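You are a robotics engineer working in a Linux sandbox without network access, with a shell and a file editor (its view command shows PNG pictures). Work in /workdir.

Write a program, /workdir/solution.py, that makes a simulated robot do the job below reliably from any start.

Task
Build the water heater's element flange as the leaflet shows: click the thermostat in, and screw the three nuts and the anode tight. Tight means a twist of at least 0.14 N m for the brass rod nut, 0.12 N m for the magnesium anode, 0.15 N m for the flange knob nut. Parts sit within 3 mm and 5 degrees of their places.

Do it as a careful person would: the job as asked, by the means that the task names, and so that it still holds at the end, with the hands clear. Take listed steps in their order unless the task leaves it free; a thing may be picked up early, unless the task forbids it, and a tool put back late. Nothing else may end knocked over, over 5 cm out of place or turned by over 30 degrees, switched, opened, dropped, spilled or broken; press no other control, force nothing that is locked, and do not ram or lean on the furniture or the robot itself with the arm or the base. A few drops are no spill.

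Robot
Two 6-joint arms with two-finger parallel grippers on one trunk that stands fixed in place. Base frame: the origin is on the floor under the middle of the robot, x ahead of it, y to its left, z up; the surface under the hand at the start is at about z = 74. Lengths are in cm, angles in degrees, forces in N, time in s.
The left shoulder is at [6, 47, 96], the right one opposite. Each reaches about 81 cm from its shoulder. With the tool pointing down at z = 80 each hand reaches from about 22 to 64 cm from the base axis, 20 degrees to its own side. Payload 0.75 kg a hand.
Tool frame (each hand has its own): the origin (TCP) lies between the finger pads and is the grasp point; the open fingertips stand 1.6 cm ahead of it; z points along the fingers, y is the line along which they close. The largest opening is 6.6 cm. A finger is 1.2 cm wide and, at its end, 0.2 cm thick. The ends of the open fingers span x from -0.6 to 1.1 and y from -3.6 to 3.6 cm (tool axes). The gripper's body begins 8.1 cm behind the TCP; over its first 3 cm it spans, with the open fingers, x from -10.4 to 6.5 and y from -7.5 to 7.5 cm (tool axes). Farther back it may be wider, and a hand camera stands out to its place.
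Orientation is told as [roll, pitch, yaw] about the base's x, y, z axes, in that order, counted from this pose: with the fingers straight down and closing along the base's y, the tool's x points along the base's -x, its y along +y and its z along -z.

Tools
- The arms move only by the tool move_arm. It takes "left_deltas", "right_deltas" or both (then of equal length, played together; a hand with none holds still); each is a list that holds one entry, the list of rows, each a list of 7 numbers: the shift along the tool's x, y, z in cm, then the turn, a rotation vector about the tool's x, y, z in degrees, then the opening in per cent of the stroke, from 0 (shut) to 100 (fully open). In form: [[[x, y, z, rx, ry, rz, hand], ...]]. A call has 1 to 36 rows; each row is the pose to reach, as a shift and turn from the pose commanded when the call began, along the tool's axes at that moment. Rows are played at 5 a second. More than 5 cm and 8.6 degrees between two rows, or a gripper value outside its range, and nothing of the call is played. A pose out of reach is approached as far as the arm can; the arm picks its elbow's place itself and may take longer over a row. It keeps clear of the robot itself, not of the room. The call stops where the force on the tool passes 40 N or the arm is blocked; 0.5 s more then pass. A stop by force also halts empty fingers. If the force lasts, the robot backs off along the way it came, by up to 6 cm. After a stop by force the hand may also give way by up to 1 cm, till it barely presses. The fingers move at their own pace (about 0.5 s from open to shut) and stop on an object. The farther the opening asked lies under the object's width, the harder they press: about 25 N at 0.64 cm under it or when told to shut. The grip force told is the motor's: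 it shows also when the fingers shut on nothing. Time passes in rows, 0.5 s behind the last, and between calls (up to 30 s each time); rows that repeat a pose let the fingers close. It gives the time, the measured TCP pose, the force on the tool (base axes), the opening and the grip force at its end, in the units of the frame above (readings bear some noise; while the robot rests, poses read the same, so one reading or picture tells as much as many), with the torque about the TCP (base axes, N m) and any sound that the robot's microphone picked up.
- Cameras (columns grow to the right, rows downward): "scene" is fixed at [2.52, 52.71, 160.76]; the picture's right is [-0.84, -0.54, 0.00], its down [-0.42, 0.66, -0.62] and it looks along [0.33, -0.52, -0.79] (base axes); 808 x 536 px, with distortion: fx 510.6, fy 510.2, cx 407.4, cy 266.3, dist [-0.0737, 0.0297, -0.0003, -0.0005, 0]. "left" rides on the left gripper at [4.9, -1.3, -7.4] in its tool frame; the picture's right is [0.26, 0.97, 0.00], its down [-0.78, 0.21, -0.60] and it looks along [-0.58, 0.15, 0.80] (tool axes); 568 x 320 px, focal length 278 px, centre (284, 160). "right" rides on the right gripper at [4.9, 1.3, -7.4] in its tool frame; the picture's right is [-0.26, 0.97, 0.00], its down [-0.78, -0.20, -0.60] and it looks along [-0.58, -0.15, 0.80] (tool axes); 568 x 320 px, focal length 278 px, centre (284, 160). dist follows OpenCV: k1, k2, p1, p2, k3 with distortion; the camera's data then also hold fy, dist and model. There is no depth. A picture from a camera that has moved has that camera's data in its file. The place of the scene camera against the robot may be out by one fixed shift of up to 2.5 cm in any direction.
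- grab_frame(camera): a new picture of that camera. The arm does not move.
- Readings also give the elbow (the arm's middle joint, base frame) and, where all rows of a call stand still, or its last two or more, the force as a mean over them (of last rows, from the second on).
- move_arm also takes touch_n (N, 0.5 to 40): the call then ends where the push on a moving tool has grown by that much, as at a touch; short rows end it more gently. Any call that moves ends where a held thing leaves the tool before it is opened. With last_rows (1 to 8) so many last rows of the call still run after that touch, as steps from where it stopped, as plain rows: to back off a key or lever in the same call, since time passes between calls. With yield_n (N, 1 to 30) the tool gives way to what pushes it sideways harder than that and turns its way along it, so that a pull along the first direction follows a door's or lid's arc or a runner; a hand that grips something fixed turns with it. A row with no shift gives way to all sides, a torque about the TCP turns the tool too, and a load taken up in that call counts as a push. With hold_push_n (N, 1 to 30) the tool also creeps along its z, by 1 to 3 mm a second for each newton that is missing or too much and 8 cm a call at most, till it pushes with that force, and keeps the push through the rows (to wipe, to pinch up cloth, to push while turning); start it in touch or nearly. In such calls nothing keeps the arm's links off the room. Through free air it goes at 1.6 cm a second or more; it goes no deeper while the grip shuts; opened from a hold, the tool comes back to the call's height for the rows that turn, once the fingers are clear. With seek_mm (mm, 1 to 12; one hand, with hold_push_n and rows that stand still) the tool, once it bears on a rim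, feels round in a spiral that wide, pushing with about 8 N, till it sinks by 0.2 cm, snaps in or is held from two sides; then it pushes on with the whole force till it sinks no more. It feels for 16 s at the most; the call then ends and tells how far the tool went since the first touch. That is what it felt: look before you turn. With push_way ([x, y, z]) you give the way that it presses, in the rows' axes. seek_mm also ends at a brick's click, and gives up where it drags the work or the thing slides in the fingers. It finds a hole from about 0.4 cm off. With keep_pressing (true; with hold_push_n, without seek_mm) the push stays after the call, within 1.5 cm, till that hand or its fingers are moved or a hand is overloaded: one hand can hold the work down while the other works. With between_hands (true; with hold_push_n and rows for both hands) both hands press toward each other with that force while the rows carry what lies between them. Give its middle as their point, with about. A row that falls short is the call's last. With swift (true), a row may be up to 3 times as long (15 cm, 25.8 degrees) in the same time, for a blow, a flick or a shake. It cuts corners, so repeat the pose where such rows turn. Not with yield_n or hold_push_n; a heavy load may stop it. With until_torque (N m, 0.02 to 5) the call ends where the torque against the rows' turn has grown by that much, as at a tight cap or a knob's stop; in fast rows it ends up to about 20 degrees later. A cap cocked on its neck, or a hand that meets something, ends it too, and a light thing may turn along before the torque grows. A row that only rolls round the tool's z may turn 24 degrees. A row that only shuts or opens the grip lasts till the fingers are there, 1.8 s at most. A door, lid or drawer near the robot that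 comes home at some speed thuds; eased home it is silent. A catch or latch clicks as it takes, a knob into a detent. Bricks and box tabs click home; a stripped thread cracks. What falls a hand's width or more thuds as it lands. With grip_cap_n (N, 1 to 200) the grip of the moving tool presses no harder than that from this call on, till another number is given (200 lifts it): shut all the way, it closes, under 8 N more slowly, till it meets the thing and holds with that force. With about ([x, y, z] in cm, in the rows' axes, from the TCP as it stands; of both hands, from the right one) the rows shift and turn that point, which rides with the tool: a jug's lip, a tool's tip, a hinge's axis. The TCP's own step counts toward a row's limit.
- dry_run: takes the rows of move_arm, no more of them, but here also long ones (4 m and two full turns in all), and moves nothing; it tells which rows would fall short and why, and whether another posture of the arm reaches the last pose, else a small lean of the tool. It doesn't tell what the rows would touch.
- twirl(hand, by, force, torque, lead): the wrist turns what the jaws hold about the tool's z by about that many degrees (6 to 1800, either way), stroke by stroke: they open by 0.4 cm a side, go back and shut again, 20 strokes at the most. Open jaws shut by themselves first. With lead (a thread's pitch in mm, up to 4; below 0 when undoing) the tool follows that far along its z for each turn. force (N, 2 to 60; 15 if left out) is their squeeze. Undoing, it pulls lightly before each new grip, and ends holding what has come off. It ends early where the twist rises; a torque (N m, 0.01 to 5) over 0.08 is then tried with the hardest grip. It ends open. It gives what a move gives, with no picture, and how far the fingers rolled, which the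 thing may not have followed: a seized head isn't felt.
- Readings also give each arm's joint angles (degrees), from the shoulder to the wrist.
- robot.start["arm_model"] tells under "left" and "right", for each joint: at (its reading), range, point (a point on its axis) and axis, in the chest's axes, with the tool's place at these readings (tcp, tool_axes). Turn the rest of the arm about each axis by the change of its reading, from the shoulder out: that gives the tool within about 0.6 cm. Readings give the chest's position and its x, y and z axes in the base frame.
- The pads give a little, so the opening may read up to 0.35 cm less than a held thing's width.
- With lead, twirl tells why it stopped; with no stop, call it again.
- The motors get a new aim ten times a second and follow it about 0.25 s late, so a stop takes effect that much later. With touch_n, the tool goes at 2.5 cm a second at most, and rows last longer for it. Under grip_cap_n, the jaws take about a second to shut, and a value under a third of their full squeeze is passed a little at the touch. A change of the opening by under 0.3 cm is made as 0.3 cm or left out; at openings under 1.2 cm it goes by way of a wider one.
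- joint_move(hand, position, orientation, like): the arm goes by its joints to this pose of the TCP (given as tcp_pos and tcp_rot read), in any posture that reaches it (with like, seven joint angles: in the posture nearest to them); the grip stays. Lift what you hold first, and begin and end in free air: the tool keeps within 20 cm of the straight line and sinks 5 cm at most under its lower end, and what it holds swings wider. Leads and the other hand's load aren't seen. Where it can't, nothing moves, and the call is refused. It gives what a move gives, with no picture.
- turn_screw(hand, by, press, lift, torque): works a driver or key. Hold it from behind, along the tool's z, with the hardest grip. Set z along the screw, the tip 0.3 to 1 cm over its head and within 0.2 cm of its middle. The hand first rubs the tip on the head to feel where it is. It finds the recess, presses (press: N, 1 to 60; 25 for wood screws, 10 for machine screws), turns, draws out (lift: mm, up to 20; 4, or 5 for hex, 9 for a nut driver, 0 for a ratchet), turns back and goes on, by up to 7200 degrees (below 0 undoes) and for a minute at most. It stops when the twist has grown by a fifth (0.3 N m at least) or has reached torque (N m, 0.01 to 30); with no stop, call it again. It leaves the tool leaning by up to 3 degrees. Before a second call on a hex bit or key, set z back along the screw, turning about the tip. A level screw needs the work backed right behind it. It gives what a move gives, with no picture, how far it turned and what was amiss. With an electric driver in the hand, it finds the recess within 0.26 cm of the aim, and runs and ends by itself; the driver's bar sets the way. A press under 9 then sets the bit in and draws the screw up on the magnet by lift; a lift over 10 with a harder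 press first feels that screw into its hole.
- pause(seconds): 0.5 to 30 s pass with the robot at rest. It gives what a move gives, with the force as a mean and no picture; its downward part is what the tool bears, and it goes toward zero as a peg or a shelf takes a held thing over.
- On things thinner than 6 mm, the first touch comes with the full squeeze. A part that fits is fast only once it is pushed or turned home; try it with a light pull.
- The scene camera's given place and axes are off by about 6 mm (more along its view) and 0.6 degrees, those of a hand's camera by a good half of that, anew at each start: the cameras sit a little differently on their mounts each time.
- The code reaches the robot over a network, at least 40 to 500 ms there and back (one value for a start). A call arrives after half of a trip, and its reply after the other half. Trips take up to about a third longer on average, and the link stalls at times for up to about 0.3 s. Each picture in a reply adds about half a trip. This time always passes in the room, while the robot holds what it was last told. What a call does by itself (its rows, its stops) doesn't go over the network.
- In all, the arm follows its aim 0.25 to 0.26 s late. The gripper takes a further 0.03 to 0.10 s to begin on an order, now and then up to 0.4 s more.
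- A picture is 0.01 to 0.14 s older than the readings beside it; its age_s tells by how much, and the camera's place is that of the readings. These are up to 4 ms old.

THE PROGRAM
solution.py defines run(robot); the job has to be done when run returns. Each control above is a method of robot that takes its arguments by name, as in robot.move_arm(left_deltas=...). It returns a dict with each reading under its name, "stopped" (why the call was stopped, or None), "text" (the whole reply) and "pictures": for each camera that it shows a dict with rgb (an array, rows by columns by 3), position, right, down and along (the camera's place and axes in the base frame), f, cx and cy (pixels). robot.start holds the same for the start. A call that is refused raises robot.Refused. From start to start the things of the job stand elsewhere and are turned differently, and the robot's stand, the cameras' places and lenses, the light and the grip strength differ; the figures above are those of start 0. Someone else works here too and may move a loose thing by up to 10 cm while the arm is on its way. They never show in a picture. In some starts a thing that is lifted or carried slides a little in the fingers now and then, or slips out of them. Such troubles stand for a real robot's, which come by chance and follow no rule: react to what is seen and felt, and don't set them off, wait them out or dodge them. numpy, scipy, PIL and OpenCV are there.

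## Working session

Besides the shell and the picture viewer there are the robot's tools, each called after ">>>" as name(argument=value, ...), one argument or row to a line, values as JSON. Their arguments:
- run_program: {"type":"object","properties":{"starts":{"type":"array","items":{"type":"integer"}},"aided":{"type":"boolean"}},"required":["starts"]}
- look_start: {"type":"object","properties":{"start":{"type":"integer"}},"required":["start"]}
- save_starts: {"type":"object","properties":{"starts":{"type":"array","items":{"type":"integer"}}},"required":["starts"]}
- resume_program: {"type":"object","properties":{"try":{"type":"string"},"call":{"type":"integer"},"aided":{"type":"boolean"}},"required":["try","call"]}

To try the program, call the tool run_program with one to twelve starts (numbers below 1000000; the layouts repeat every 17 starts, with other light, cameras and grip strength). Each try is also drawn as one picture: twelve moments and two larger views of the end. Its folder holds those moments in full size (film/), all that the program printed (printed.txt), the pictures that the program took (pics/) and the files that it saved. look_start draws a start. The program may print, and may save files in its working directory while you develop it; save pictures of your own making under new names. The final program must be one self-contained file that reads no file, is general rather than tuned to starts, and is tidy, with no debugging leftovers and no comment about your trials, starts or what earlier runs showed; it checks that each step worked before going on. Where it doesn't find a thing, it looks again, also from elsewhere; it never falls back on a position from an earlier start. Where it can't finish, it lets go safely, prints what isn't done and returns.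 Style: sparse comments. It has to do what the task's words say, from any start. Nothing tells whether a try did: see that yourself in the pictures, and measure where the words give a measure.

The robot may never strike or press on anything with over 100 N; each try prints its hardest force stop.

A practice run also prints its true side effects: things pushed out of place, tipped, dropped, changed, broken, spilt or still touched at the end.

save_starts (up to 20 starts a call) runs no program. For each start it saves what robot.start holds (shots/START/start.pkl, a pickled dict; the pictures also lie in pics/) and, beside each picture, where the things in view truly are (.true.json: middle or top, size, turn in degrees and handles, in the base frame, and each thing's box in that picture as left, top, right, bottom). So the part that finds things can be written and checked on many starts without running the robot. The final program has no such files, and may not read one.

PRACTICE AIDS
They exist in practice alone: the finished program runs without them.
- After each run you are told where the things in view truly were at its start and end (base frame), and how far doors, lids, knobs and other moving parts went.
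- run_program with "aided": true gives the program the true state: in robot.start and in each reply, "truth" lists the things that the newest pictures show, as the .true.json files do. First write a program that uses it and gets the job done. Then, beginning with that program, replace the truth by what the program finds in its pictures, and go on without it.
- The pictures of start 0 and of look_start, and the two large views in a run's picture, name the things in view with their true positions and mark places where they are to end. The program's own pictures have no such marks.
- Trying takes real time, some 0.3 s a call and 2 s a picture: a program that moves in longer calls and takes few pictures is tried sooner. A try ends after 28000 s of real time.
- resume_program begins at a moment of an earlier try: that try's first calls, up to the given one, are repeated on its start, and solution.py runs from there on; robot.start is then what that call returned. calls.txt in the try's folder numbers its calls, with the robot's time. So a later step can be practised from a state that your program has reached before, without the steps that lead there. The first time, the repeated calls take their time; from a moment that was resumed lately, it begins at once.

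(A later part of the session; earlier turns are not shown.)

```bash
cd /workdir; cat src/20_fit* src/25_hand* src/30_parts*
```

```text
# ---------------------------------------------------------------- fitting models to pictures

# Colour mixes that rise toward the inside of a thing; "any" takes every edge.
TONES = {"dark": (-0.33, -0.34, -0.33), "light": (0.33, 0.34, 0.33), "red": (0.9, -1.1, 0.0),
         "blue": (-0.7, -0.3, 1.25), "brass": (0.7, 0.5, -1.6), "any": None}


class Solid:
    """An upright cylinder (r), box (r a pair) or regular prism (sides) of a model."""

    def __init__(self, x, y, z0, z1, r, tone="any", rims="top bottom side", sides=0, phase=0.0, hole=False):
        self.centre, self.z0, self.z1, self.r = vec(x, y), z0, z1, r
        self.tone, self.rims, self.hole = tone, rims.split(), hole
        self.round = np.isscalar(r) and not sides
        if np.isscalar(r):
            a = np.radians(phase) + np.arange(sides or 20) * 2 * np.pi / (sides or 20)
            self.corners = self.centre + r * np.c_[np.cos(a), np.sin(a)]
        else:
            self.corners = self.centre + vec(*r) * [(1, 1), (-1, 1), (-1, -1), (1, -1)]
        run = np.roll(self.corners, -1, 0) - self.corners
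        self.normals = unit(np.c_[run[:, 1], -run[:, 0], 0 * run[:, 0]])
        reach = (self.normals[:, :2] * self.corners).sum(1)
        self.planes = np.r_[np.c_[self.normals, 0.03 - reach], [[0, 0, 1, 0.03 - z1], [0, 0, -1, z0 + 0.03]]]

    def outline(self, eye, gap):
        """Rows of point, tangent, outward direction and rim number of the outline seen from eye."""
        if self.round:
            n = int(np.clip(2 * np.pi * self.r / gap, 10, 120))
            a = np.arange(n) * 2 * np.pi / n
            out = np.c_[np.cos(a), np.sin(a), 0 * a]
            ring = self.centre + self.r * out[:, :2]
            to_eye = eye[:2] - self.centre
            half = np.arccos(min(1.0, self.r / max(np.linalg.norm(to_eye), 1e-6)))
            a = np.arctan2(to_eye[1], to_eye[0]) + vec(-half, half) if half else vec()
            post_out = np.c_[np.cos(a), np.sin(a), 0 * a]
            posts = self.centre + self.r * post_out[:, :2]
        else:
            ring, out = [], []
            for a, b, normal in zip(self.corners, np.roll(self.corners, -1, 0), self.normals):
                n = max(1, int(np.linalg.norm(b - a) / gap))
                ring += list(a + (b - a) * (np.arange(n)[:, None] + 1) / (n + 1))
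                out += [normal] * n
            ring, out = np.array(ring), np.array(out)
            facing = ((eye[:2] - self.corners) * self.normals[:, :2]).sum(1) > 0
            edge = facing != np.roll(facing, 1)
            posts, post_out = self.corners[edge], unit(self.normals + np.roll(self.normals, 1, 0))[edge]
        front = ((eye[:2] - ring) * out[:, :2]).sum(1) > 0
        along = np.cross(UP, out)
        parts = [np.zeros((0, 10))]
        for number, name, z, up in ((0, "top", self.z1, 1), (1, "bottom", self.z0, -1)):
            face_seen = (eye[2] - z) * up > 0
            if self.hole:
                use, outward = np.full(len(ring), face_seen), out
            else:
                use, outward = front != face_seen, out + up * UP
                if name == "top" and "face" in self.rims and face_seen:
                    use, outward = use | front, out
            if name in self.rims:
                parts.append(np.c_[ring, np.full(len(ring), z), along, outward, np.full(len(ring), number)][use])
        if "side" in self.rims and not self.hole:
            n = max(1, int((self.z1 - self.z0) / gap))
            z = self.z0 + (self.z1 - self.z0) * (np.arange(n) + 1) / (n + 1)
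            for post, outward in zip(posts, post_out):
                parts.append(np.c_[np.tile(post, (n, 1)), z, np.tile(np.r_[UP, outward, 2], (n, 1))])
        return np.concatenate(parts)


def crossed(planes, eye, points):
    """Which sight lines from eye to points pass through the convex body with these planes."""
    a = planes[:, :3] @ eye + planes[:, 3]
    slope = (points - eye) @ planes[:, :3].T
    t = -a / np.where(np.abs(slope) < 1e-9, 1e-9, slope)
    enter = np.where(slope <= -1e-9, t, 0).max(1)
    leave = np.where(slope > -1e-9, t, 1).min(1)
    return np.maximum(enter, 0) < np.minimum(leave, 1)


class Node:
    """A camera or thing whose pose is refined; with a parent it rides on that node."""

    def __init__(self, pose, sigma=None, parent=None, solids=(), screens=()):
        self.local, self.parent, self.solids = pose, parent, solids
        self.prior = pose
        self.info = self.cov = None
        if sigma is not None:
            sigma = np.asarray(sigma, float)
            self.info = np.linalg.inv(sigma) if sigma.ndim == 2 else np.diag(sigma ** -2.0)
        self.screens = [s.planes for s in solids if not s.hole] + list(screens)

    @property
    def pose(self):
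        return self.parent.pose @ self.local if self.parent else self.local

    @property
    def chain(self):
        return ([self] if self.info is not None else []) + (self.parent.chain if self.parent else [])

    def local_of(self, pose):
        return self.parent.pose.inv @ pose if self.parent else pose

    def nudge(self, step):
        self.local = self.local_of(self.pose.nudged(step))

    def strain(self):
        return (self.parent.pose @ self.prior if self.parent else self.prior).step_to(self.pose)


def camera_pose(picture):
    axes = np.c_[picture["right"], picture["down"], picture["along"]]
    return Pose(picture["position"], Rotation.from_matrix(axes).as_matrix())


class View:
    def __init__(self, picture, node):
        self.node, self.rgb, self.screens, self.arm = node, np.asarray(picture["rgb"]), [], None
        self.focal = vec(picture["f"], picture.get("fy", picture["f"]))
        self.middle = vec(picture["cx"], picture["cy"]) - 0.5
        self.dist = np.asarray(picture.get("dist", np.zeros(5)), float)
        self.size = vec(*self.rgb.shape[1::-1])
        smooth = cv2.GaussianBlur(self.rgb.astype(np.float32), (0, 0), 0.7)
        self.smooth = smooth * (130.0 / max(np.percentile(smooth[::4, ::4, 1], 70), 40.0))

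    def project(self, points):
        c = self.node.pose.inv(points)
        u = c[..., :2] / np.maximum(c[..., 2:], 0.05)
        r2 = np.minimum((u ** 2).sum(-1, keepdims=True), 2.0)
        return u * (1 + self.dist[0] * r2 + self.dist[1] * r2 ** 2) * self.focal + self.middle

    def ray(self, pixels):
        u = d = (np.asarray(pixels, float) - self.middle) / self.focal
        for _ in range(5):
            r2 = (u ** 2).sum(-1, keepdims=True)
            u = d / (1 + self.dist[0] * r2 + self.dist[1] * r2 ** 2)
        return unit(np.concatenate([u, np.ones_like(u[..., :1])], -1)) @ self.node.pose.R.T

    def on_level(self, pixels, z):
        ray, eye = self.ray(pixels), self.node.pose.p
        return eye + ray * (z - eye[2]) / np.minimum(ray[..., 2:], -0.02)

    def sample(self, pixels, image=None):
        flat = pixels.reshape(len(pixels), -1, 2).astype(np.float32)
        values = cv2.remap(self.smooth if image is None else image, flat, None, cv2.INTER_LINEAR,
                           borderMode=cv2.BORDER_REPLICATE)
        return values.reshape(pixels.shape[:-1] + values.shape[2:])

    def sees(self, points, nodes, border=4):
        pixels, pose = self.project(points), self.node.pose
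        seen = ((pixels > border) & (pixels < self.size - 1 - border)).all(1) & (pose.inv(points)[:, 2] > 1)
        for node in nodes:
            if node.screens and seen.any():
                back = node.pose.inv
                eye, local = back(pose.p), back(points[seen])
                seen[seen] = ~np.any([crossed(planes, eye, local) for planes in node.screens], 0)
        return seen


class Edges:
    """The model edges that one view should show."""

    def __init__(self, view, things, screens, spacing=4.0):
        eye, rows = view.node.pose.p, [np.zeros((0, 13))]
        for i, thing in enumerate(things):
            pose = thing.pose
            local_eye = pose.inv(eye)
            for j, solid in enumerate(thing.solids):
                if solid.rims:
                    far = np.linalg.norm(local_eye - np.r_[solid.centre, np.clip(local_eye[2], solid.z0, solid.z1)])
                    o = solid.outline(local_eye, max(far, 6.0) * spacing / view.focal[0])
                    labels = np.tile([i, j, list(TONES).index(solid.tone)], (len(o), 1))
                    rows.append(np.c_[pose(o[:, :3]), o[:, 3:6] @ pose.R.T, o[:, 6:9] @ pose.R.T, o[:, 9], labels])
        rows = np.concatenate(rows)
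        rows = rows[view.sees(rows[:, :3], [*things, *screens, *view.screens])]
        self.view, self.things, self.points, self.outward = view, things, rows[:, :3], rows[:, 6:9]
        self.rim, self.thing, self.solid, self.tone = rows[:, 9:].T.astype(int)
        self.pixels = view.project(self.points)
        self.along = unit(view.project(self.points + 0.01 * rows[:, 3:6]) - self.pixels)
        normal = self.along[:, ::-1] * [1, -1]
        side = ((view.project(self.points + 0.01 * self.outward) - self.pixels) * normal).sum(1)
        self.normal = normal * np.where(side < 0, -1, 1)[:, None]

    def response(self, drop):
        """Edge strength from the fall in colour toward the outside, per sample and its tone."""
        strength = np.linalg.norm(drop, axis=-1) * 0.58
        for number, mix in enumerate(TONES.values()):
            if mix:
                strength[self.tone == number] = drop[self.tone == number] @ np.float32(mix)
        return strength

    def match(self, reach):
        """Finds the best edge within reach pixels along each normal."""
        self.offset = self.strength = np.zeros(len(self.pixels))
        if not len(self.pixels):
            return self
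        s = np.arange(-reach - 1.5, reach + 1.75, 0.5)
        line = self.pixels[:, None] + self.normal[:, None] * s[:, None]
        profile = sum(self.view.sample(line + self.along[:, None] * t) for t in (-1.3, 0, 1.3)) / 3
        r, s = self.response(profile[:, :-2] - profile[:, 2:]), s[1:-1]
        peak = (r[:, 1:-1] >= r[:, :-2]) & (r[:, 1:-1] > r[:, 2:]) & (r[:, 1:-1] > 0)
        value = np.where(peak, r[:, 1:-1] / (np.abs(r[:, 1:-1]) + 6) * np.exp(-(s[1:-1] / (reach + 0.5)) ** 2), 0)
        k, i = value.argmax(1) + 1, np.arange(len(r))
        a, b, c = r[i, k - 1], r[i, k], r[i, k + 1]
        self.offset = s[k] + 0.5 * np.clip(0.5 * (c - a) / np.maximum(2 * b - a - c, 1e-6), -0.5, 0.5)
        self.strength = np.where(value.max(1) > 0, b * b / (b * b + 16), 0)
        return self

    def jacobian(self, nodes):
        """How each sample moves along its normal with the shift and turn of each node."""
        grad = np.stack([((self.view.project(self.points + 0.002 * e) - self.pixels) * self.normal).sum(1) / 0.002
                         for e in np.eye(3)], 1)
        J = np.zeros((len(grad), 6 * len(nodes)))
        for k, node in enumerate(nodes):
            sign = vec(*[node in thing.chain for thing in self.things])[self.thing] - (node in self.view.node.chain)
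            lever = np.radians(np.cross(self.points - node.pose.p, grad))
            J[:, 6 * k:6 * k + 6] = np.c_[grad, lever] * sign[:, None]
        return J

    def support(self):
        """Count of the samples that lie on an edge, and of all; holes tell most and count double."""
        weight = 1 + vec(*[self.things[i].solids[j].hole for i, j in zip(self.thing, self.solid)])
        return vec(weight @ (self.strength * (np.abs(self.offset) < 1.1)), weight.sum())

    def best_shift(self, reach, rolls=(0,), mask=None):
        """The shift and roll of the samples in the picture that puts most of them on edges."""
        view, use = self.view, np.ones(len(self.pixels), bool) if mask is None else mask
        if use.sum() < 6:
            return np.zeros(2), 0.0, 0.0
        soft = cv2.GaussianBlur(view.smooth, (0, 0), 1.0)
        gx, gy = cv2.Sobel(soft, -1, 1, 0, scale=0.125), cv2.Sobel(soft, -1, 0, 1, scale=0.125)
        steps = np.arange(-reach, reach + 0.1, 2.0 if reach > 14 else 1.0)
        shifts = np.stack(np.meshgrid(steps, steps), -1).reshape(-1, 2)
        centre, best = self.pixels[use].mean(0), (-1.0, None, None)
        for roll in rolls:
            spin = rot_z(roll)[:2, :2]
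            at = ((self.pixels - centre) @ spin.T + centre)[:, None] + shifts
            normal = (self.normal @ spin.T).astype(np.float32)[:, None, None]
            dx, dy = view.sample(at, gx), view.sample(at, gy)
            r = self.response(-dx * normal[..., 0] - dy * normal[..., 1])
            r = np.maximum(r - 0.6 * np.linalg.norm(dx * normal[..., 1] - dy * normal[..., 0], axis=-1), 0)
            score = (r / (r + 3))[use].mean(0) * (1 - 0.15 * (shifts ** 2).sum(1) / reach ** 2)
            if score.max() > best[0]:
                best = (score.max(), shifts[score.argmax()], roll)
        return best[1], best[2], best[0]


def swing_camera(view, things, screens, reach, rolls=(0,)):
    """Turns the camera so that the things' outlines fall roughly on their edges."""
    edges = Edges(view, things, screens, 7.0)
    shift, roll, score = edges.best_shift(reach, rolls)
    if score:
        centre = edges.pixels.mean(0)
        goal = (edges.pixels - centre) @ rot_z(roll)[:2, :2].T + centre + shift
        swing = Rotation.align_vectors(view.ray(edges.pixels), view.ray(goal))[0]
        view.node.nudge(np.r_[0, 0, 0, swing.as_rotvec(degrees=True)])
    return score


def refine(views, things, screens=(), reaches=(6, 4, 3, 2, 2)):
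    """Moves all free nodes till the outlines lie on the pictures' edges; gives count and share of those found."""
    nodes = list(dict.fromkeys(n for owner in [v.node for v in views] + list(things) for n in owner.chain))
    for reach in reaches:
        found = [Edges(view, things, screens).match(reach) for view in views]
        J = np.concatenate([e.jacobian(nodes) for e in found])
        offset, strength = np.concatenate([e.offset for e in found]), np.concatenate([e.strength for e in found])
        prior = np.zeros((J.shape[1],) * 2)
        for k, node in enumerate(nodes):
            prior[6 * k:6 * k + 6, 6 * k:6 * k + 6] = node.info
        pull, step = prior @ np.concatenate([node.strain() for node in nodes]), np.zeros(J.shape[1])
        for scale in vec(0.8, 0.5, 0.35, 0.25, 0.25) * reach:
            weight = 0.7 * strength / (1 + ((offset - J @ step) / scale) ** 2) ** 2
            H = J.T @ (J * weight[:, None]) + prior
            step = np.linalg.solve(H, J.T @ (weight * offset) - pull)
        cov = np.linalg.inv(H)
        for k in sorted(range(len(nodes)), key=lambda k: -len(nodes[k].chain)):
            nodes[k].nudge(step[6 * k:6 * k + 6])
            nodes[k].cov = cov[6 * k:6 * k + 6, 6 * k:6 * k + 6]
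    refine.found = [Edges(view, things, screens).match(2) for view in views]
    hits, count = sum(edges.support() for edges in refine.found)
    return hits, hits / max(count, 1)


# ---------------------------------------------------------------- the shape of the hand

# Cross sections of a finger in the tool frame: z, then its span in x and in y from the opening.
FINGER = np.array([(1.7, -0.2, 0.8, 0.0, 0.2), (-1.3, -1.25, 1.4, 0.25, 1.5), (-3.2, -1.9, 2.2, 0.4, 2.3),
                   (-5.6, -2.8, 2.9, 0.5, 2.7), (-8.0, -2.2, 2.2, 0.0, 2.7)])
BODY_BOXES = (((-2.2, 2.2), (-7.5, 7.5), (-10.6, -8.1)), ((-10.4, -2), (-2.2, 2.2), (-14.5, -9.3)),
              ((-3.5, 3), (-3.2, 3.2), (-24, -10)))


class FingerEdge:
    """A straight edge of a finger; it stands in for a solid when the camera is fitted to its hand."""
    tone, rims, hole, centre, z0, z1 = "dark", ["top"], True, vec(0, 0), 0, 0

    def __init__(self, a, b, outward):
        self.a, self.b, self.outward = a, b, outward

    def outline(self, eye, gap):
        n = int(np.linalg.norm(self.b - self.a) / gap)
        points = self.a + (self.b - self.a) * np.linspace(0.15, 0.85, n)[:, None]
        return np.c_[points, np.tile(np.r_[unit(self.b - self.a), self.outward, 0], (n, 1))]


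def finger_edges(opening):
    edges = []
    for flip in (vec(1, 1, 1), vec(1, -1, 1)):
        a, b = vec(-0.21, opening / 2 + 0.03, 1.625) * flip, vec(0.79, opening / 2 + 0.07, 1.71) * flip
        edges += [FingerEdge(a, b, UP), FingerEdge(a, a + vec(-1.05, 0.285, -3) * flip, vec(-1, -1, 0) * flip),
                  FingerEdge(b, b + vec(0.47, 1.19, -2.5) * flip, vec(1, 1, 0) * flip)]
    return edges


def finger_corners(sections, opening, side):
    return [(x, side * (opening / 2 + y), z) for z, x0, x1, y0, y1 in sections for x in (x0, x1) for y in (y0, y1)]


def hand_screens(opening):
    """Convex pieces of the hand that block a camera's sight."""
    pieces = [finger_corners(FINGER[k:k + 2], opening, side) for k in range(3) for side in (1, -1)]
    pieces += [list(itertools.product(*box)) for box in BODY_BOXES]
    return [np.unique(ConvexHull(p).equations.round(4), axis=0) - [0, 0, 0, 0.1] for p in pieces]


def hand_balls(opening, sign):
    """Balls (x, y, z, radius) that fill the hand, fine at the fingertips."""
    balls = []
    for z in (1.6, 1.1, 0.6, 0.0, -0.7, -1.5, -2.4, -3.4, -4.5, -5.6, -7.0):
        x0, x1, y0, y1 = (np.interp(-z, -FINGER[:, 0], column) for column in FINGER.T[1:])
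        r = (y1 - y0) / 2
        for x in np.linspace(x0 + 0.8 * r, x1 - 0.8 * r, 3 if z > -1 else 4):
            balls += [(x, side * (opening / 2 + y0 + r), z, r) for side in (1, -1)]
    balls += [(x, y, -9.3, 1.5) for x in (-1.0, 1.0) for y in np.linspace(-6.4, 6.4, 8)]
    balls += [(-2.3, y, -9.6, 1.3) for y in np.linspace(-4.4, 4.4, 6)]
    balls += [(x, y, z, 1.4) for x, z in ((-4.8, -12.3), (-7.4, -11.9), (-9.3, -11), (-9.7, -12.6), (-7.5, -13.4)) for y in (-0.9, 0.9)]
    balls += [(-0.3, 0, z, 3.2) for z in np.arange(-12, -23, -2.5)]
    return np.array(balls + [(5.8, 1.5 * sign, -8.6, 1.4), (3.6, 1.2 * sign, -9, 0.8)])


def fit_mount(arm, pictures):
    """Finds where the camera truly sits from the open fingers in its pictures; tells whether it did."""
    hand, fits = Node(Pose(), solids=finger_edges(arm.opening)), []
    for depth in (0, -0.5, 0.5, -1, 1):
        camera = Node(arm.told_mount, [0.3, 0.3, 0.6, 0.3, 0.3, 0.3])
        camera.nudge(np.r_[depth * camera.pose.R[:, 2], 0, 0, 0])
        views = [View(picture, camera) for picture in pictures]
        for view in views:
            view.smooth = np.clip(view.smooth, 30, 70) * 2
        fits.append((refine(views, [hand], reaches=(22, 16, 10, 6, 4, 3, 2))[1], camera.pose))
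    share, pose = max(fits, key=lambda fit: fit[0])
    arm.mount = pose if share > 0.7 else arm.told_mount
    return share > 0.7


# ---------------------------------------------------------------- the parts

# The frame of the work has its origin under the middle of the carrier, on the board.
BOARD_HEIGHT, TABLE = 74.9, -0.9
ROD, SOCKET, BOSS, STUDS = vec(0, 1.2), vec(-3.4, -2.0), vec(1.2, -3.1), (vec(0, 7), vec(0, -7))
PEDESTAL_TOP, ROD_TOP, SOCKET_TOP, SHOULDER_TOP, STUD_TOP = 3.6, 17.8, 1.5, 3.5, 5.4
BLOCK_HEIGHT, GASKET_SEAT = 2.6, 3.75


def post(x, y, r, z0, z1, ring=0.0):
    return (x, y, 0, 0, ring, r, z0, z1)


def slab(x0, x1, y0, y1, z0, z1):
    return ((x0 + x1) / 2, (y0 + y1) / 2, (x1 - x0) / 2, (y1 - y0) / 2, 0, 0, z0, z1)


BOARD = vec(*slab(-21, 15, -45, 45, -9, 0))


def bulk_gap(bulk, balls):
    """Distance of each ball from the nearest of some posts, rings and slabs."""
    d = np.abs(balls[:, None, :2] - bulk[:, :2]) - bulk[:, 2:4]
    a = np.linalg.norm(np.maximum(d, 0), axis=-1) + np.minimum(d.max(-1), 0)
    a = np.where(bulk[:, 4] > 0, np.abs(a - bulk[:, 4]), a) - bulk[:, 5]
    b = np.maximum(bulk[:, 6] - balls[:, 2:3], balls[:, 2:3] - bulk[:, 7])
    return (np.hypot(np.maximum(a, 0), np.maximum(b, 0)) + np.minimum(np.maximum(a, b), 0)).min(1) - balls[:, 3]


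FACE = "top bottom side face"
# For each kind: the solids whose edges show, and the bulk that takes up room.
SHAPES = {
    "carrier": ([Solid(0, 0, 0, 0.76, (6, 9), "dark"), Solid(*ROD, 1, 3.4, 2.41, "light", FACE),
                 Solid(*ROD, 3.6, 17.6, 0.276, "any", "top side"),
                 *[Solid(*s, 1, 3.5, 0.8, "any", "side", 6) for s in STUDS],
                 *[Solid(*s, 3.5, 5.2, 0.27, "any", "top side") for s in STUDS],
                 Solid(*SOCKET, 1, 1.48, (1.3, 1.59), "light", "top face"),
                 Solid(*SOCKET, 1, 1.48, (0.99, 1.3), "dark", "top", hole=True)],
                [slab(-6, 6, -9, 9, 0, 1), post(*ROD, 2.45, 1, PEDESTAL_TOP), post(*ROD, 0.3, 1, ROD_TOP),
                 post(*SOCKET, 2, 1, 1.5), *[post(*s, 0.8, 1, 3.5) for s in STUDS],
                 *[post(*s, 0.3, 1, STUD_TOP) for s in STUDS]]),
    "block": ([Solid(0, 0, 0.1, 2.45, 2.3), Solid(0, 0, 0, BLOCK_HEIGHT, 0.4, "dark", "top bottom", hole=True)],
              [post(0, 0, 2.3, 0, BLOCK_HEIGHT)]),
    "nut": ([Solid(0, 0, 0.35, 1.33, 1.17, "brass"), Solid(0, 0, 0, 0.35, 0.85, "brass", "bottom side"),
             Solid(0, 0, 0, 1.4, 0.31, "dark", "top bottom", hole=True)],
            [post(0, 0, 1.25, 0, 1.4)]),
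    "knob": ([Solid(0, 0, 0.3, 2.3, 1.22, "red"), Solid(0, 0, 0, 0.3, 1.0, "brass", "bottom side"),
              Solid(0, 0, 0, 2.4, 0.42, "dark", "top bottom", hole=True)],
             [post(0, 0, 1.3, 0, 2.4)]),
    "thermostat": ([Solid(0, 0, 0, 2.15, (0.98, 1.28), "red"), Solid(0, 0, 2.2, 12.4, 0.24, "red", "top side")],
                   [slab(-1, 1, -1.3, 1.3, 0, 2.2), post(0, 0, 0.25, 2.2, 12.5)]),
    "tray": ([Solid(0, 0, 0, 0.63, (1.74, 2.03), "any", FACE)], [slab(-1.75, 1.75, -2.05, 2.05, 0, 0.65)]),
    "flange": ([Solid(0, 0, 0.05, 0.25, 8.17, "blue"), Solid(0, 0, 0.3, 1.18, 4.53, "any", "top face"),
                Solid(*ROD, 1.2, 15.3, 2.64, "any", "top side"), Solid(*SOCKET, 1.2, 10.8, 0.54, "any", "side"),
                Solid(*BOSS, 1.2, 2.3, 0.815, "light", "top face", 6), Solid(*BOSS, 1.2, 2.3, 0.41, "dark", "top", hole=True),
                *[Solid(*s, 0, 0.25, 0.45, "any", "top", hole=True) for s in STUDS]],
               [post(0, 0, 8.15, 0, 0.25), post(0, 0, 4.6, 0, 1.2), post(*ROD, 2.65, 0, 15.6), post(*SOCKET, 0.55, 0, 11.4),
                post(*BOSS, 0.82, 0, 2.3)]),
    "gasket": ([Solid(0, 0, 0, 1.2, 5.58, "dark")], [post(0, 0, 0.47, 0, 1.2, ring=5.13)]),
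    "anode": ([Solid(0, 0, 1.0, 18.4, 1.05)], [post(0, 0, 1.05, 0, 18.5)]),
    "cup": ([Solid(0, 0, 0, 4.4, 2.3, "any", FACE)], [post(0, 0, 0.6, 0, 4.5, ring=1.8)]),
}


class Part(Node):
    def __init__(self, kind, pose, parent=None):
        solids, bulk = SHAPES[kind]
        super().__init__(pose, parent=parent, solids=solids)
        self.kind, self.bulk = kind, np.array(bulk, float)
        self.seated = self.datum = False
        self.trust, self.distance = 0.0, np.inf  # how well and from how far it was last seen
        self.height = self.bulk[:, 7].max()
        self.radius = (np.linalg.norm(np.abs(self.bulk[:, :2]) + self.bulk[:, 2:4], axis=1) + self.bulk[:, 4:6].sum(1)).max()
        rings = []
        for x, y, hx, hy, ring, r, z0, z1 in self.bulk:
            reach = np.hypot(hx, hy) + ring + r
            a = np.linspace(0, 2 * np.pi, int(6 + 3 * reach), endpoint=False)
            for z in np.linspace(z0, z1, int(2 + (z1 - z0) / 3)):
                rings.append(np.c_[x + reach * np.cos(a), y + reach * np.sin(a), 0 * a + z])
        self.skin = np.concatenate(rings)

    def put(self, pose, parent=None):
        self.parent = parent
        self.local = self.prior = self.local_of(pose)

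    @property
    def middle(self):
        return self.pose([0, 0, self.height / 2])

    def balls(self, pose, girth=1.0):
        return np.c_[pose(self.skin * [girth, girth, 1]), np.zeros(len(self.skin))]

    def gap(self, balls):
        gaps = np.full(len(balls), 9.0)
        near = np.linalg.norm(balls[:, :3] - self.middle, axis=1) < np.hypot(self.radius, self.height / 2) + 4 + balls[:, 3]
        gaps[near] = bulk_gap(self.bulk, np.c_[self.pose.inv(balls[near, :3]), balls[near, 3]])
        return gaps

    def clashes(self, other):
        return other.gap(self.balls(self.pose.shifted(0.3 * UP), 0.6)).min() < -0.1
```

```bash
cd /workdir; cat src/40_cell* src/45_find*
```

```text
# ---------------------------------------------------------------- the work cell

REST = vec(-10, -40, 135, 0, 80, 0)
CLEAR_SIGHT = vec(-0.69, -0.12, 0.71)  # from the right camera, just past the fingertips


def moved(balls, pose):
    return np.c_[pose(balls[:, :3]), balls[:, 3]]


class Cell:
    """Both arms and all that stands round them: moves clear of things and looks at them."""

    def __init__(self, robot):
        self.robot, self.arms = robot, [Arm(robot, side) for side in SIDES]
        self.carrier = Part("carrier", Pose())
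        self.carrier.seated = self.carrier.datum = True
        self.parts = [self.carrier]
        self.mishaps, self.plan, self.leaflet_span = [], None, [-32, 32]
        for arm in self.arms:
            fit_mount(arm, [robot.start["pictures"][arm.side]])
        # One Kalman filter holds the errors of both arms and the carrier's shift and turn.
        self.errors = np.zeros(39)
        self.doubt = np.diag(np.r_[self.arms[0].spread, self.arms[1].spread, 2.5, 2.5, 2] ** 2)
        self.set_origin(Pose([48, 0, BOARD_HEIGHT]))

    def calibrate(self, errors):
        base = self.origin.nudged(np.r_[errors[36:38], 0, 0, 0, errors[38]])
        for arm, own in zip(self.arms, (errors[:18], errors[18:36])):
            arm.base = base
            arm.calibrate(own)

    def loosen(self, shift):
        """The carrier stands free and may have crept."""
        self.doubt[36:, 36:] += np.diag(vec(shift, shift, 6 * shift) ** 2)

    def set_origin(self, origin):
        self.origin = origin
        self.calibrate(self.errors)
        self.furnish()

    def furnish(self):
        front = self.origin.inv([0, 0, 0])[0]
        table = slab(-30, 60, -80, 80, -9, TABLE)
        platform = slab(front - 40, front + 17.7, -70, 70, 2.5, 8.5)
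        leaflet = [slab(17.5 + 0.3 * z, 40, *self.leaflet_span, z, z + 6) for z in range(-1, 26, 6)]
        walls = [slab(-60, 60, 66, 80, -9, 90), slab(-60, 60, -80, -66, -9, 90)]
        self.room = np.array([BOARD, table, platform, *leaflet, *walls])
        self.platform = Node(Pose(), solids=[Solid(*platform[:2], *platform[6:], platform[2:4])])

    def loose(self, kind=None):
        return [part for part in self.parts if not part.seated and not part.parent and kind in (None, part.kind)]

    def with_riders(self, part):
        return [part] + [other for other in self.parts if other.parent is part]

    def besides(self, things):
        return [part for part in self.parts if part not in things]

    def mishaps_near(self, part):
        return sum(np.linalg.norm(place - part.middle) < 3 for place in self.mishaps)

    def other(self, arm):
        return self.arms[arm is self.arms[0]]

    def arm_balls(self, arm, q, hand):
        _, elbow, wrist, tool = arm.links(q + arm.errors[:6])
        limbs = np.r_[np.linspace(elbow / 3, elbow, 4), np.linspace(elbow, wrist, 8)[1:]]
        return moved(np.r_[moved(hand, tool), np.c_[limbs, np.full(len(limbs), 3.6)]], arm.stand)

    def gaps(self, arm, path, opening=None, ignore=(), loaded=True):
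        """For each joint position, the distance of each ball of the arm (and its load) from the things."""
        hand = hand_balls(arm.grip if opening is None else opening, arm.sign)
        if loaded and arm.held:
            hand = np.r_[arm.held.balls(arm.held.local), hand]
        balls = np.concatenate([self.arm_balls(arm, q, hand) for q in path])
        gaps = bulk_gap(self.room, balls)
        for part in self.parts:
            if part is not arm.held and part not in ignore:
                gaps = np.minimum(gaps, part.gap(balls))
        return gaps.reshape(len(path), -1)

    def apart(self, arm, path, theirs=None):
        """For each joint position, the distance from the other arm at all of its positions."""
        other = self.other(arm)
        hand, their_hand = hand_balls(FULL_OPENING, arm.sign)[::2], hand_balls(FULL_OPENING, other.sign)[::2]
        mine = np.concatenate([self.arm_balls(arm, q, hand) for q in path])
        theirs = np.concatenate([self.arm_balls(other, q, their_hand) for q in theirs or [other.aim]])
        return ((cdist(mine[:, :3], theirs[:, :3]) - theirs[:, 3]).min(1) - mine[:, 3]).reshape(len(path), -1).min(1) - 2

    def leg_gap(self, arm, a, b):
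        """The least gap on the way from a to b, beyond the gap that its ends allow."""
        n = int(np.abs(b - a).max() / 2.2) + 3
        path = np.linspace(a, b, n)
        gaps = np.c_[self.gaps(arm, path), self.apart(arm, path)]
        ends = np.minimum(gaps[0] + 0.3 * np.arange(n)[:, None], gaps[-1] + 0.3 * np.arange(n)[::-1, None])
        return (gaps - np.minimum(0.8 * ends - 0.1, 2.0)).min()

    def route(self, arm, goal):
        """Corners of a way to a joint position, over or round whatever is there."""
        def detours(q):
            tool = arm.tool_at(q)
            poses = [tool.shifted(h * UP - back * tool.R[:, 2]) for h, back in ((5, 0), (2, 6), (12, 0), (12, 7), (22, 2), (24, 9))]
            found = [np.clip(arm.solve(pose), JOINT_LOW, JOINT_HIGH) for pose in poses]
            return [q] + [v for v in found if np.abs(v - q).max() < 75 and self.gaps(arm, [v]).min() > 1.5]

        if self.leg_gap(arm, arm.aim, goal) >= 0:
            return [goal]
        outs = [v for v in detours(arm.aim) if self.leg_gap(arm, arm.aim, v) >= 0]
        ins = [v for v in detours(goal) if self.leg_gap(arm, v, goal) >= 0]
        middles = [[], *[[v] for v in (REST, (REST + goal) / 2 - [0, 15, 0, 0, 0, 0], REST + [35, 0, -20, 0, 10, 0])]]
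        routes = [[arm.aim, a, *m, b, goal] for a in outs for b in ins for m in middles[:1 if arm.held else 4]]
        routes.sort(key=lambda r: np.linalg.norm(np.diff(r, axis=0) * [1, 1, 1, 0.3, 0.3, 0.2], axis=1).sum())
        for route in routes:
            if all(self.leg_gap(arm, a, b) >= 0 for a, b in zip(route[1:-2], route[2:-1])):
                return [q for a, b in zip(route[:-2], route[1:-1]) if np.abs(b - a).max() > 0.01 for q in (b, b)] + [goal]

    def make_way(self, arm, path):
        other = self.other(arm)
        if not other.held and self.apart(arm, path).min() < 1.5:
            self.travel(other, REST)

    def travel(self, arm, goal, grip=None):
        other = self.other(arm)
        if goal is not REST:
            self.make_way(arm, [goal])
        route = self.route(arm, goal)
        if route is None and goal is not REST and not other.held:
            self.travel(other, REST)
            route = self.route(arm, goal)
        if route is None:
            raise Trouble(f"no free way for the {arm.side} arm")
        if np.abs(goal - arm.aim).max() > 0.01:
            arm.play(route, pace=2.5 if arm.held else 3.5)
        if grip not in (None, arm.grip):
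            arm.squeeze(grip)

    def view_pose(self, arm, point, heading, tilt, distance):
        R = tool_turn(heading, tilt)
        return Pose(point - R @ (unit(CLEAR_SIGHT * [1, arm.sign, 1]) * distance + arm.eye.p), R)

    def hand_node(self, arm):
        return Node(arm.tool, screens=hand_screens(arm.opening))

    def snap(self, arm):
        """A picture with its camera placed by the arm's model."""
        picture = self.robot.grab_frame(camera=arm.side)["pictures"][arm.side]
        arm.read_camera(picture)
        view = View(picture, Node(arm.tool @ arm.eye))
        view.arm, view.q, view.opening = arm, arm.q, arm.opening
        view.screens = [Node(arm.eye.inv, parent=view.node, screens=hand_screens(arm.opening)), self.hand_node(self.other(arm))]
        return view

    def camera_model(self, view):
        """Pose of the view's camera by the arm's model, and its change with each of the arm's errors."""
        arm, J = view.arm, np.zeros((6, 39))
        pose = arm.tool_at(view.q) @ arm.eye
        for k in [*(np.arange(18) + 18 * self.arms.index(arm)), 36, 37, 38]:
            self.calibrate(self.errors + 0.01 * np.eye(39)[k])
            J[:, k] = pose.step_to(arm.tool_at(view.q) @ arm.eye) / 0.01
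        self.calibrate(self.errors)
        return pose, J

    def learn_from(self, view, reach=0):
        """Fits the camera to the seated parts and takes the result into the arm's model."""
        pose, J = self.camera_model(view)
        spread = J @ self.doubt @ J.T + np.diag(vec(0.035, 0.035, 0.035, 0.1, 0.1, 0.1) ** 2)
        node, things = view.node, [part for part in self.parts if part.datum]
        screens = self.besides(things)
        node.local, node.prior, node.info = pose, pose, np.linalg.inv(spread)
        if reach:
            swing_camera(view, things, screens, reach, (-4, 0, 4))
        hits, share = refine([view], things, screens, (10, 8, 6, 4, 3, 2) if reach else (5, 3, 2, 2))
        miss = pose.step_to(node.pose)
        locked = hits > (60 if reach else 20) and share > 0.55 and miss @ node.info @ miss < 60
        if locked:
            gain = self.doubt @ J.T @ node.info
            self.doubt = self.doubt - gain @ (spread - node.cov) @ gain.T
            self.errors = self.errors + gain @ miss
            self.calibrate(self.errors)
        else:
            node.local = pose
        node.info = None
        view.score = hits, share, miss
        return locked

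    def look(self, arm):
        view = self.snap(arm)
        if not self.learn_from(view):
            self.learn_from(view, 12)
        return view

    def fit(self, part, views, sigma, reaches=(10, 7, 5, 3, 2)):
        """Moves the part onto its outline in the views; gives count and share of the edges found."""
        lever, things = np.eye(6), self.with_riders(part)
        if part.parent:
            lever[:3, 3:] = np.radians(np.cross(part.pose.p - part.parent.tool(PAD), np.eye(3)))
        part.put(part.pose, part.parent)
        part.info = np.linalg.inv(lever @ np.diag(np.square(sigma)) @ lever.T)
        found = refine(views, things, self.besides(things), reaches)
        part.info = None
        return found

    def in_sight(self, arm, q, points, ignore):
        """The share of the points that the arm's camera would see from q."""
        eye, hidden = (arm.tool_at(q) @ arm.eye).p, np.zeros(len(points), bool)
        for node in self.besides(ignore) + [self.platform, self.hand_node(self.other(arm))]:
            back = node.pose.inv
            hidden |= np.any([crossed(planes, back(eye), back(points)) for planes in node.screens], 0)
        return 1 - hidden.mean()

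    def find_view(self, arm, part, pose, point, heading, tilt, distance, theirs=None):
        """Joint position near the wished view of a point from which the part, at a pose, shows well."""
        skin, best = pose(part.skin), (np.inf, None)
        reach = np.linalg.norm(skin - point, axis=1)
        marks = skin[reach <= max(np.median(reach), 7)]
        wishes = itertools.product((0, 12, -12, 25, -25, 40, -40, 60, -60), (0, 8, -8, 16, -16, 25, -25, 35, -35), (0, 2.5, 5, 9, 14))
        for cost, dh, dt, dd in sorted((abs(dh) / 12 + abs(dt) / 12 + dd / 2.5, dh, dt, dd) for dh, dt, dd in wishes):
            q = arm.solve(self.view_pose(arm, point, heading + dh, tilt + dt, distance + dd))
            if cost < best[0] and arm.slack(q) > 0 and self.gaps(arm, [q], FULL_OPENING).min() > 1.5:
                cost += 12 * (1 - self.in_sight(arm, q, marks, self.with_riders(part)))
                if cost < best[0] and (not theirs or self.apart(arm, [q], theirs)[0] > 1.6):
                    best = cost, q
        if best[1] is None:
            raise Trouble(f"the {arm.side} camera cannot get a view of the {part.kind}")
        return best[1]


# ---------------------------------------------------------------- finding the parts

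# For each kind: its colour, the height and radii of the disc or ring in which that shows, its least contrast,
# and how far from that spot the part may be.
LOOKS = {"flange": ("blue", 0.3, 0, 8.1, 0.45, 1.5), "thermostat": ("red", 1.5, 0, 1.2, 0.3, 0.9),
         "gasket": ("dark", 0.8, 4.7, 5.6, 0.4, 1.0), "block": ("light", 2.5, 0.5, 2.0, 0.85, 0.9),
         "knob": ("red", 1.3, 0, 1.25, 0.33, 0.8), "nut": ("brass", 0.8, 0, 1.2, 0.33, 0.8),
         "anode": ("wood", 1.6, 0, 2.2, 0.3, 2.5)}
HOLDERS = {"anode": "cup", "thermostat": "tray"}
MESH = 0.4
GRID = np.stack(np.meshgrid(np.arange(-32, 28, MESH), np.arange(-60, 60, MESH), [0.0]), -1)[:, :, 0]
# Views for the right hand, mirrored for the left: the point to look at, heading, tilt and distance.
CARRIER_VIEWS = (((0, 0, 3), 45, 0, 40), ((0, 0, 8), 90, 5, 36), ((-6, 0, 0), 130, -10, 38), ((0, 0, 8), 60, 15, 30),
                 ((0, 0, 5), 5, 20, 30), ((0, 0, 8), 25, 40, 24), ((0, 0, 3), 20, 20, 21))
LOOKOUTS = (((-15, -22, 0), 100, -15, 40), ((0, -26, 0), 20, -12, 40), ((-18, -5, 0), 80, -20, 36), ((10, -12, 0), 45, -5, 36),
            ((-10, -42, 0), 30, -25, 38), ((12, -38, 0), 10, -15, 36))


def ramp(values, zero, one):
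    return np.clip((values - zero) / (one - zero), 0, 1)


def ground_at(points):
    return np.where((np.abs(points[..., :2] - BOARD[:2]) < BOARD[2:4]).all(-1), 0.0, TABLE)


def colours(view, seen):
    """How well each pixel has each of the parts' colours, judged against the board's."""
    logs = np.log(cv2.GaussianBlur(view.rgb.astype(np.float32), (0, 0), 0.6) + 8)
    board = view.sample(view.project(GRID), logs)[seen & (ground_at(GRID) == 0)]
    r, light, b = np.moveaxis(logs - np.median(board, 0), -1, 0)
    red, blue = r - light, b - light
    return {"red": ramp(red, 0.28, 0.45) * ramp(blue, -0.45, -0.3), "brass": ramp(blue, -0.3, -0.45) * ramp(red, 0.55, 0.4),
            "blue": ramp(blue - red, 0.35, 0.5), "dark": ramp(light, -0.45, -0.7) * ramp(red, 0.3, 0.15),
            "wood": ramp(red - blue, 0.1, 0.22) * ramp(light, -0.05, -0.3) * ramp(red - blue, 0.75, 0.55),
            "table": ramp(red - blue, 0.1, 0.22), "light": np.clip(light, -0.3, 0.6) * 3 + np.clip(blue - red, -0.3, 0.2) * 2}


def contrast(view, colour, level, seen, inside, around):
    """For each place on the grid, how much more of the colour there is inside a stencil than around it."""
    plan = view.sample(view.project(GRID + (ground_at(GRID) + level)[..., None] * UP), colour) * seen
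    means, covers = [], []
    for stencil in (inside, around):
        weights = (stencil / stencil.sum()).astype(np.float32)
        covers.append(cv2.filter2D(seen.astype(np.float32), -1, weights))
        means.append(cv2.filter2D(plan, -1, weights) / np.maximum(covers[-1], 0.3))
    return (means[0] - means[1]) * (np.minimum(*covers) > 0.5)


def stencil_grid(reach):
    steps = np.arange(-int(reach / MESH), int(reach / MESH) + 1) * MESH
    return np.meshgrid(steps, steps)


def spots(view, colour, seen, level, r0, r1, least):
    """Places where a disc or ring of the colour stands out, the plainest first."""
    r = np.hypot(*stencil_grid(r1 + 1.7))
    score = contrast(view, colour, level, seen, (r >= r0) & (r <= r1), (r < r0 - 0.5) | (np.abs(r - r1 - 1.1) < 0.6))
    score = cv2.GaussianBlur(score.astype(np.float32), (0, 0), 0.5)
    peaks = (score > least) & (score == cv2.dilate(score, np.ones((int(2 * r1 / MESH) | 1,) * 2)))
    return GRID[peaks][np.argsort(-score[peaks])][:10]


def resting(part, place, R):
    """The pose in which the part rests on the board or the table with its middle over a place."""
    pose = Pose(place - R @ [0, 0, part.height / 2], R)
    skin = pose(part.skin)
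    return pose.shifted((ground_at(skin) - skin[:, 2]).max() * UP)


def attitudes(part, place):
    """Poses in which the part may be found: upright, leaning off the board's edge, or fallen over."""
    yaws = {"flange": range(0, 360, 15), "thermostat": part.pose.yaw + np.arange(-75, 91, 15)}.get(part.kind, [0])
    turns, beyond = [rot_z(yaw) for yaw in yaws], np.abs(place[:2] - BOARD[:2]) - BOARD[2:4]
    if part.kind in ("block", "gasket") and abs(beyond.max()) < part.radius:
        outward = np.sign(place - [*BOARD[:2], 0]) * np.eye(3)[beyond.argmax()]
        turns += [turn(np.cross(UP, outward) * lean) for lean in vec(0.6, 1, 1.4) * np.degrees(-0.8 * TABLE / part.radius)]
    if part.kind in ("block", "knob", "nut"):
        turns += [rot_z(yaw) @ rot_y(90) for yaw in range(0, 180 if part.kind == "block" else 360, 15)]
        turns += [rot_y(180)] * (part.kind != "block")
    return [resting(part, place, R) for R in turns]


def locate(cell, part, views, poses, spread):
    """Puts the part at the best of these poses, each shifted by up to spread; gives the share of its edges found."""
    view, things, eye, starts, ends = views[0], cell.with_riders(part), views[0].node.pose.p, [], []
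    for pose in poses:
        part.put(pose)
        edges, middle = Edges(view, things, cell.besides(things), 5.0), part.middle
        distance = np.linalg.norm(middle - eye)
        shift, _, score = edges.best_shift(max(3, spread * view.focal[0] / distance))
        ray = view.ray(view.project(middle) + shift)
        distance = (middle - eye)[2] / ray[2] if ray[2] < -0.45 else distance
        starts.append((score + 0.1 * (pose.lean < 2), pose.shifted(eye + distance * ray - middle)))
    for _, pose in sorted(starts, key=lambda start: -start[0])[:6]:
        part.put(pose)
        sigma = [0.3, 0.3, 0.25, 4, 4, 1] if 2 < pose.lean < 60 else [0.3, 0.3, 0.12, 0.5, 0.5, 7]
        hits, share = cell.fit(part, views, sigma, (5, 3, 2, 2))
        ends.append((share * hits / (hits + 4), part.pose))
    share, pose = max(ends, key=lambda end: end[0] + 0.04 * (end[1].lean < 2))
    part.put(pose)
    return share


def open_ground(cell, view):
    screens = view.screens + [cell.platform] + [part for part in cell.parts if part.seated]
    seen = view.sees((GRID + UP).reshape(-1, 3), screens).reshape(GRID.shape[:2])
    seen &= unit(view.node.pose.p - GRID)[..., 2] > 0.42
    return seen if (seen & (ground_at(GRID) == 0)).sum() > 150 else None


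def in_view(cell, view, part, border=4):
    screens = view.screens + [cell.platform] + cell.besides(cell.with_riders(part))
    return view.sees(part.pose(part.skin), screens, border).mean()


def bound_leaflet(cell, view, table):
    """Narrows the span in which the leaflet may stand, as far as bare table shows beside it."""
    for y in (*range(-32, -12), *range(13, 33)):
        points = vec(*itertools.product((20.5, 24), (y - 1, y, y + 1), [2]))
        if view.sees(points, view.screens + cell.parts).all() and view.sample(view.project(points), table).min() > 0.5:
            low, high = cell.leaflet_span
            cell.leaflet_span = [max(low, y - 2), high] if y < 0 else [low, min(high, y + 2)]
    cell.furnish()


def take_stock(cell, view):
    """Enters the loose parts that a view shows, in place of what was noted there before; gives those parts."""
    seen, shown = open_ground(cell, view), []
    if seen is None:
        return shown
    maps, rank, eye = colours(view, seen), list(LOOKS).index, view.node.pose.p
    bound_leaflet(cell, view, maps["table"])
    for kind, (colour, *disc, spread) in LOOKS.items():
        for place in spots(view, maps[colour], seen, *disc):
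            part, before = Part(kind, Pose(place)), cell.parts
            twins = [other for other in cell.loose(kind) if np.linalg.norm((other.middle - place)[:2]) < part.radius + spread]
            rivals = twins + [other for other in before if other.kind not in HOLDERS.values() and part.clashes(other)]
            if any(other in shown or other not in cell.loose() or rank(other.kind) < rank(kind) for other in rivals):
                continue
            cell.parts = cell.besides([thing for other in rivals for thing in cell.with_riders(other)]) + [part]
            if kind in HOLDERS and not any(other.kind == HOLDERS[kind] for other in cell.parts):
                cell.parts.append(Part(HOLDERS[kind], Pose(), part))
            part.put(twins[0].pose if twins else part.pose)
            part.trust = locate(cell, part, [view], attitudes(part, place) + [twin.pose for twin in twins], spread)
            part.distance, whole = np.linalg.norm(part.middle - eye), in_view(cell, view, part)
            if part.trust < {"anode": 0.62, "flange": 0.55, "thermostat": 0.53}.get(kind, 0.47) or whole < (0.35 if twins else 0.6):
                cell.parts = before
            elif twins and np.linalg.norm(twins[0].middle - part.middle) < 1.5 and (whole < 0.6 or twins[0].distance < part.distance - 8):
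                cell.parts = before
                shown.append(twins[0])
            else:
                shown.append(part)
    for part in cell.loose():
        pose, near = part.pose, np.linalg.norm(part.middle - eye) < min(45, eye[2] / 0.45)
        if part not in shown and near and in_view(cell, view, part, 25) > 0.9:
            if locate(cell, part, [view], [pose], 1.5) < 0.35:
                cell.parts = cell.besides(cell.with_riders(part))
            part.put(pose)
    return shown


def find_carrier(cell, view):
    """The carrier's pose as a view shows it, or None."""
    cell.parts, best = [], (0, None)
    seen, (x, y) = open_ground(cell, view), stencil_grid(13)
    if seen is not None:
        maps, r = colours(view, seen), np.hypot(x - ROD[0], y - ROD[1])
        pedestal = np.clip(contrast(view, maps["light"], PEDESTAL_TOP, seen, r < 2.2, np.abs(r - 4) < 0.6), 0, 1)
        for yaw in range(-20, 21, 5):
            u, v, _ = np.moveaxis(np.stack([x, y, 0 * x], -1) @ rot_z(yaw), -1, 0)
            beyond = np.maximum(np.abs(u) - 6, np.abs(v) - 9)
            score = pedestal * contrast(view, maps["dark"], 0.6, seen, (beyond < 0) & (r > 3), np.abs(beyond - 1.2) < 0.8)
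            if score.max() > best[0]:
                best = (score.max(), Pose(GRID.reshape(-1, 3)[score.argmax()], rot_z(yaw)))
    carrier = Part("carrier", Pose())
    found = best[0] > 0.2 and locate(cell, carrier, [view], [best[1]], 1.0) > 0.45
    cell.parts = [cell.carrier]
    return Pose(carrier.pose.p * [1, 1, 0], rot_z(carrier.pose.yaw)) if found else None


def tour(cell, views):
    """Takes each hand's camera to those of the views that it can reach."""
    for arm in cell.arms:
        for point, heading, tilt, distance in views:
            q = arm.solve(cell.view_pose(arm, vec(1, arm.sign, 1) * point, arm.sign * heading, tilt, distance))
            if arm.slack(q) > 0 and cell.gaps(arm, [q]).min() > 2:
                cell.travel(arm, q, grip=FULL_OPENING)
                yield cell.snap(arm)
        cell.travel(arm, REST)


def overview(cell):
    for arm in cell.arms:
        cell.travel(arm, REST)
    picture = cell.robot.grab_frame(camera="scene")["pictures"]["scene"]
    view = View(picture, Node(cell.origin.inv @ camera_pose(picture)))
    view.screens = [cell.hand_node(arm) for arm in cell.arms]
    return view


def survey(cell):
    """Finds the carrier, sets the arms' models right on it and notes where the parts are."""
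    for arm in cell.arms:
        arm.glide(arm.tool.shifted(UP * max(0.1, 30 - arm.tool.p[2])))
    for view in itertools.chain([overview(cell)], tour(cell, [((x, -4, 0), 45, -10, 46) for x in (0, -8)])):
        pose = find_carrier(cell, view)
        if pose:
            break
    else:
        raise Trouble("the carrier was not found")
    view.node.local = pose.inv @ view.node.pose
    cell.set_origin(cell.origin @ pose)
    if not view.arm:
        take_stock(cell, view)
    locks = []
    for view in tour(cell, CARRIER_VIEWS):
        if cell.learn_from(view, 12 if view.arm in locks else 60):
            locks.append(view.arm)
            take_stock(cell, view)
    if min(map(locks.count, cell.arms)) < 2:
        raise Trouble("the hand cameras do not make out the carrier")


def search(cell, kind):
    """Looks for a part from above, then from one lookout after another."""
    take_stock(cell, overview(cell))
    views = tour(cell, LOOKOUTS)
    while not cell.loose(kind):
        view = next(views, None)
        if view is None:
            raise Trouble(f"no {kind} was found")
        cell.learn_from(view)
        take_stock(cell, view)


def inspect(cell, kind, goal):
    """Looks closely at the loose part of a kind that lies best, and again from aside if it does not plainly stand."""
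    poses, missed = [], []
    for aside in (0, 45, -45, 0, 25, -25, 0):
        if not cell.loose(kind):
            search(cell, kind)
        part = min(cell.loose(kind), key=lambda p: np.linalg.norm(p.middle - goal.p) + 40 * cell.mishaps_near(p))
        arm, place = cell.arms[int(part.middle[1] < 0)], part.middle
        heading, distance = bearing(place - arm.stand.p) + aside, 16 + 1.6 * max(part.radius, part.height / 2)
        cell.travel(arm, cell.find_view(arm, part, part.pose, place, heading, -8, distance), grip=FULL_OPENING)
        part.distance = np.inf
        view = cell.look(arm)
        found = [p for p in take_stock(cell, view) if p.kind == kind and np.linalg.norm(p.middle - place) < 3]
        raw(cell, view, kind, found)
        if not found:
            if part in missed:
                cell.parts = cell.besides(cell.with_riders(part))
            missed.append(part)
            continue
        pose, axis = found[0].pose, 0 if kind == "flange" else 2
        if kind != "flange" and pose.lean < 3 or any(pose.R[:, axis] @ other.R[:, axis] > 0.98 for other in poses):
            return found[0]
        poses.append(pose)
    raise Trouble(f"no {kind} was made out")
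```

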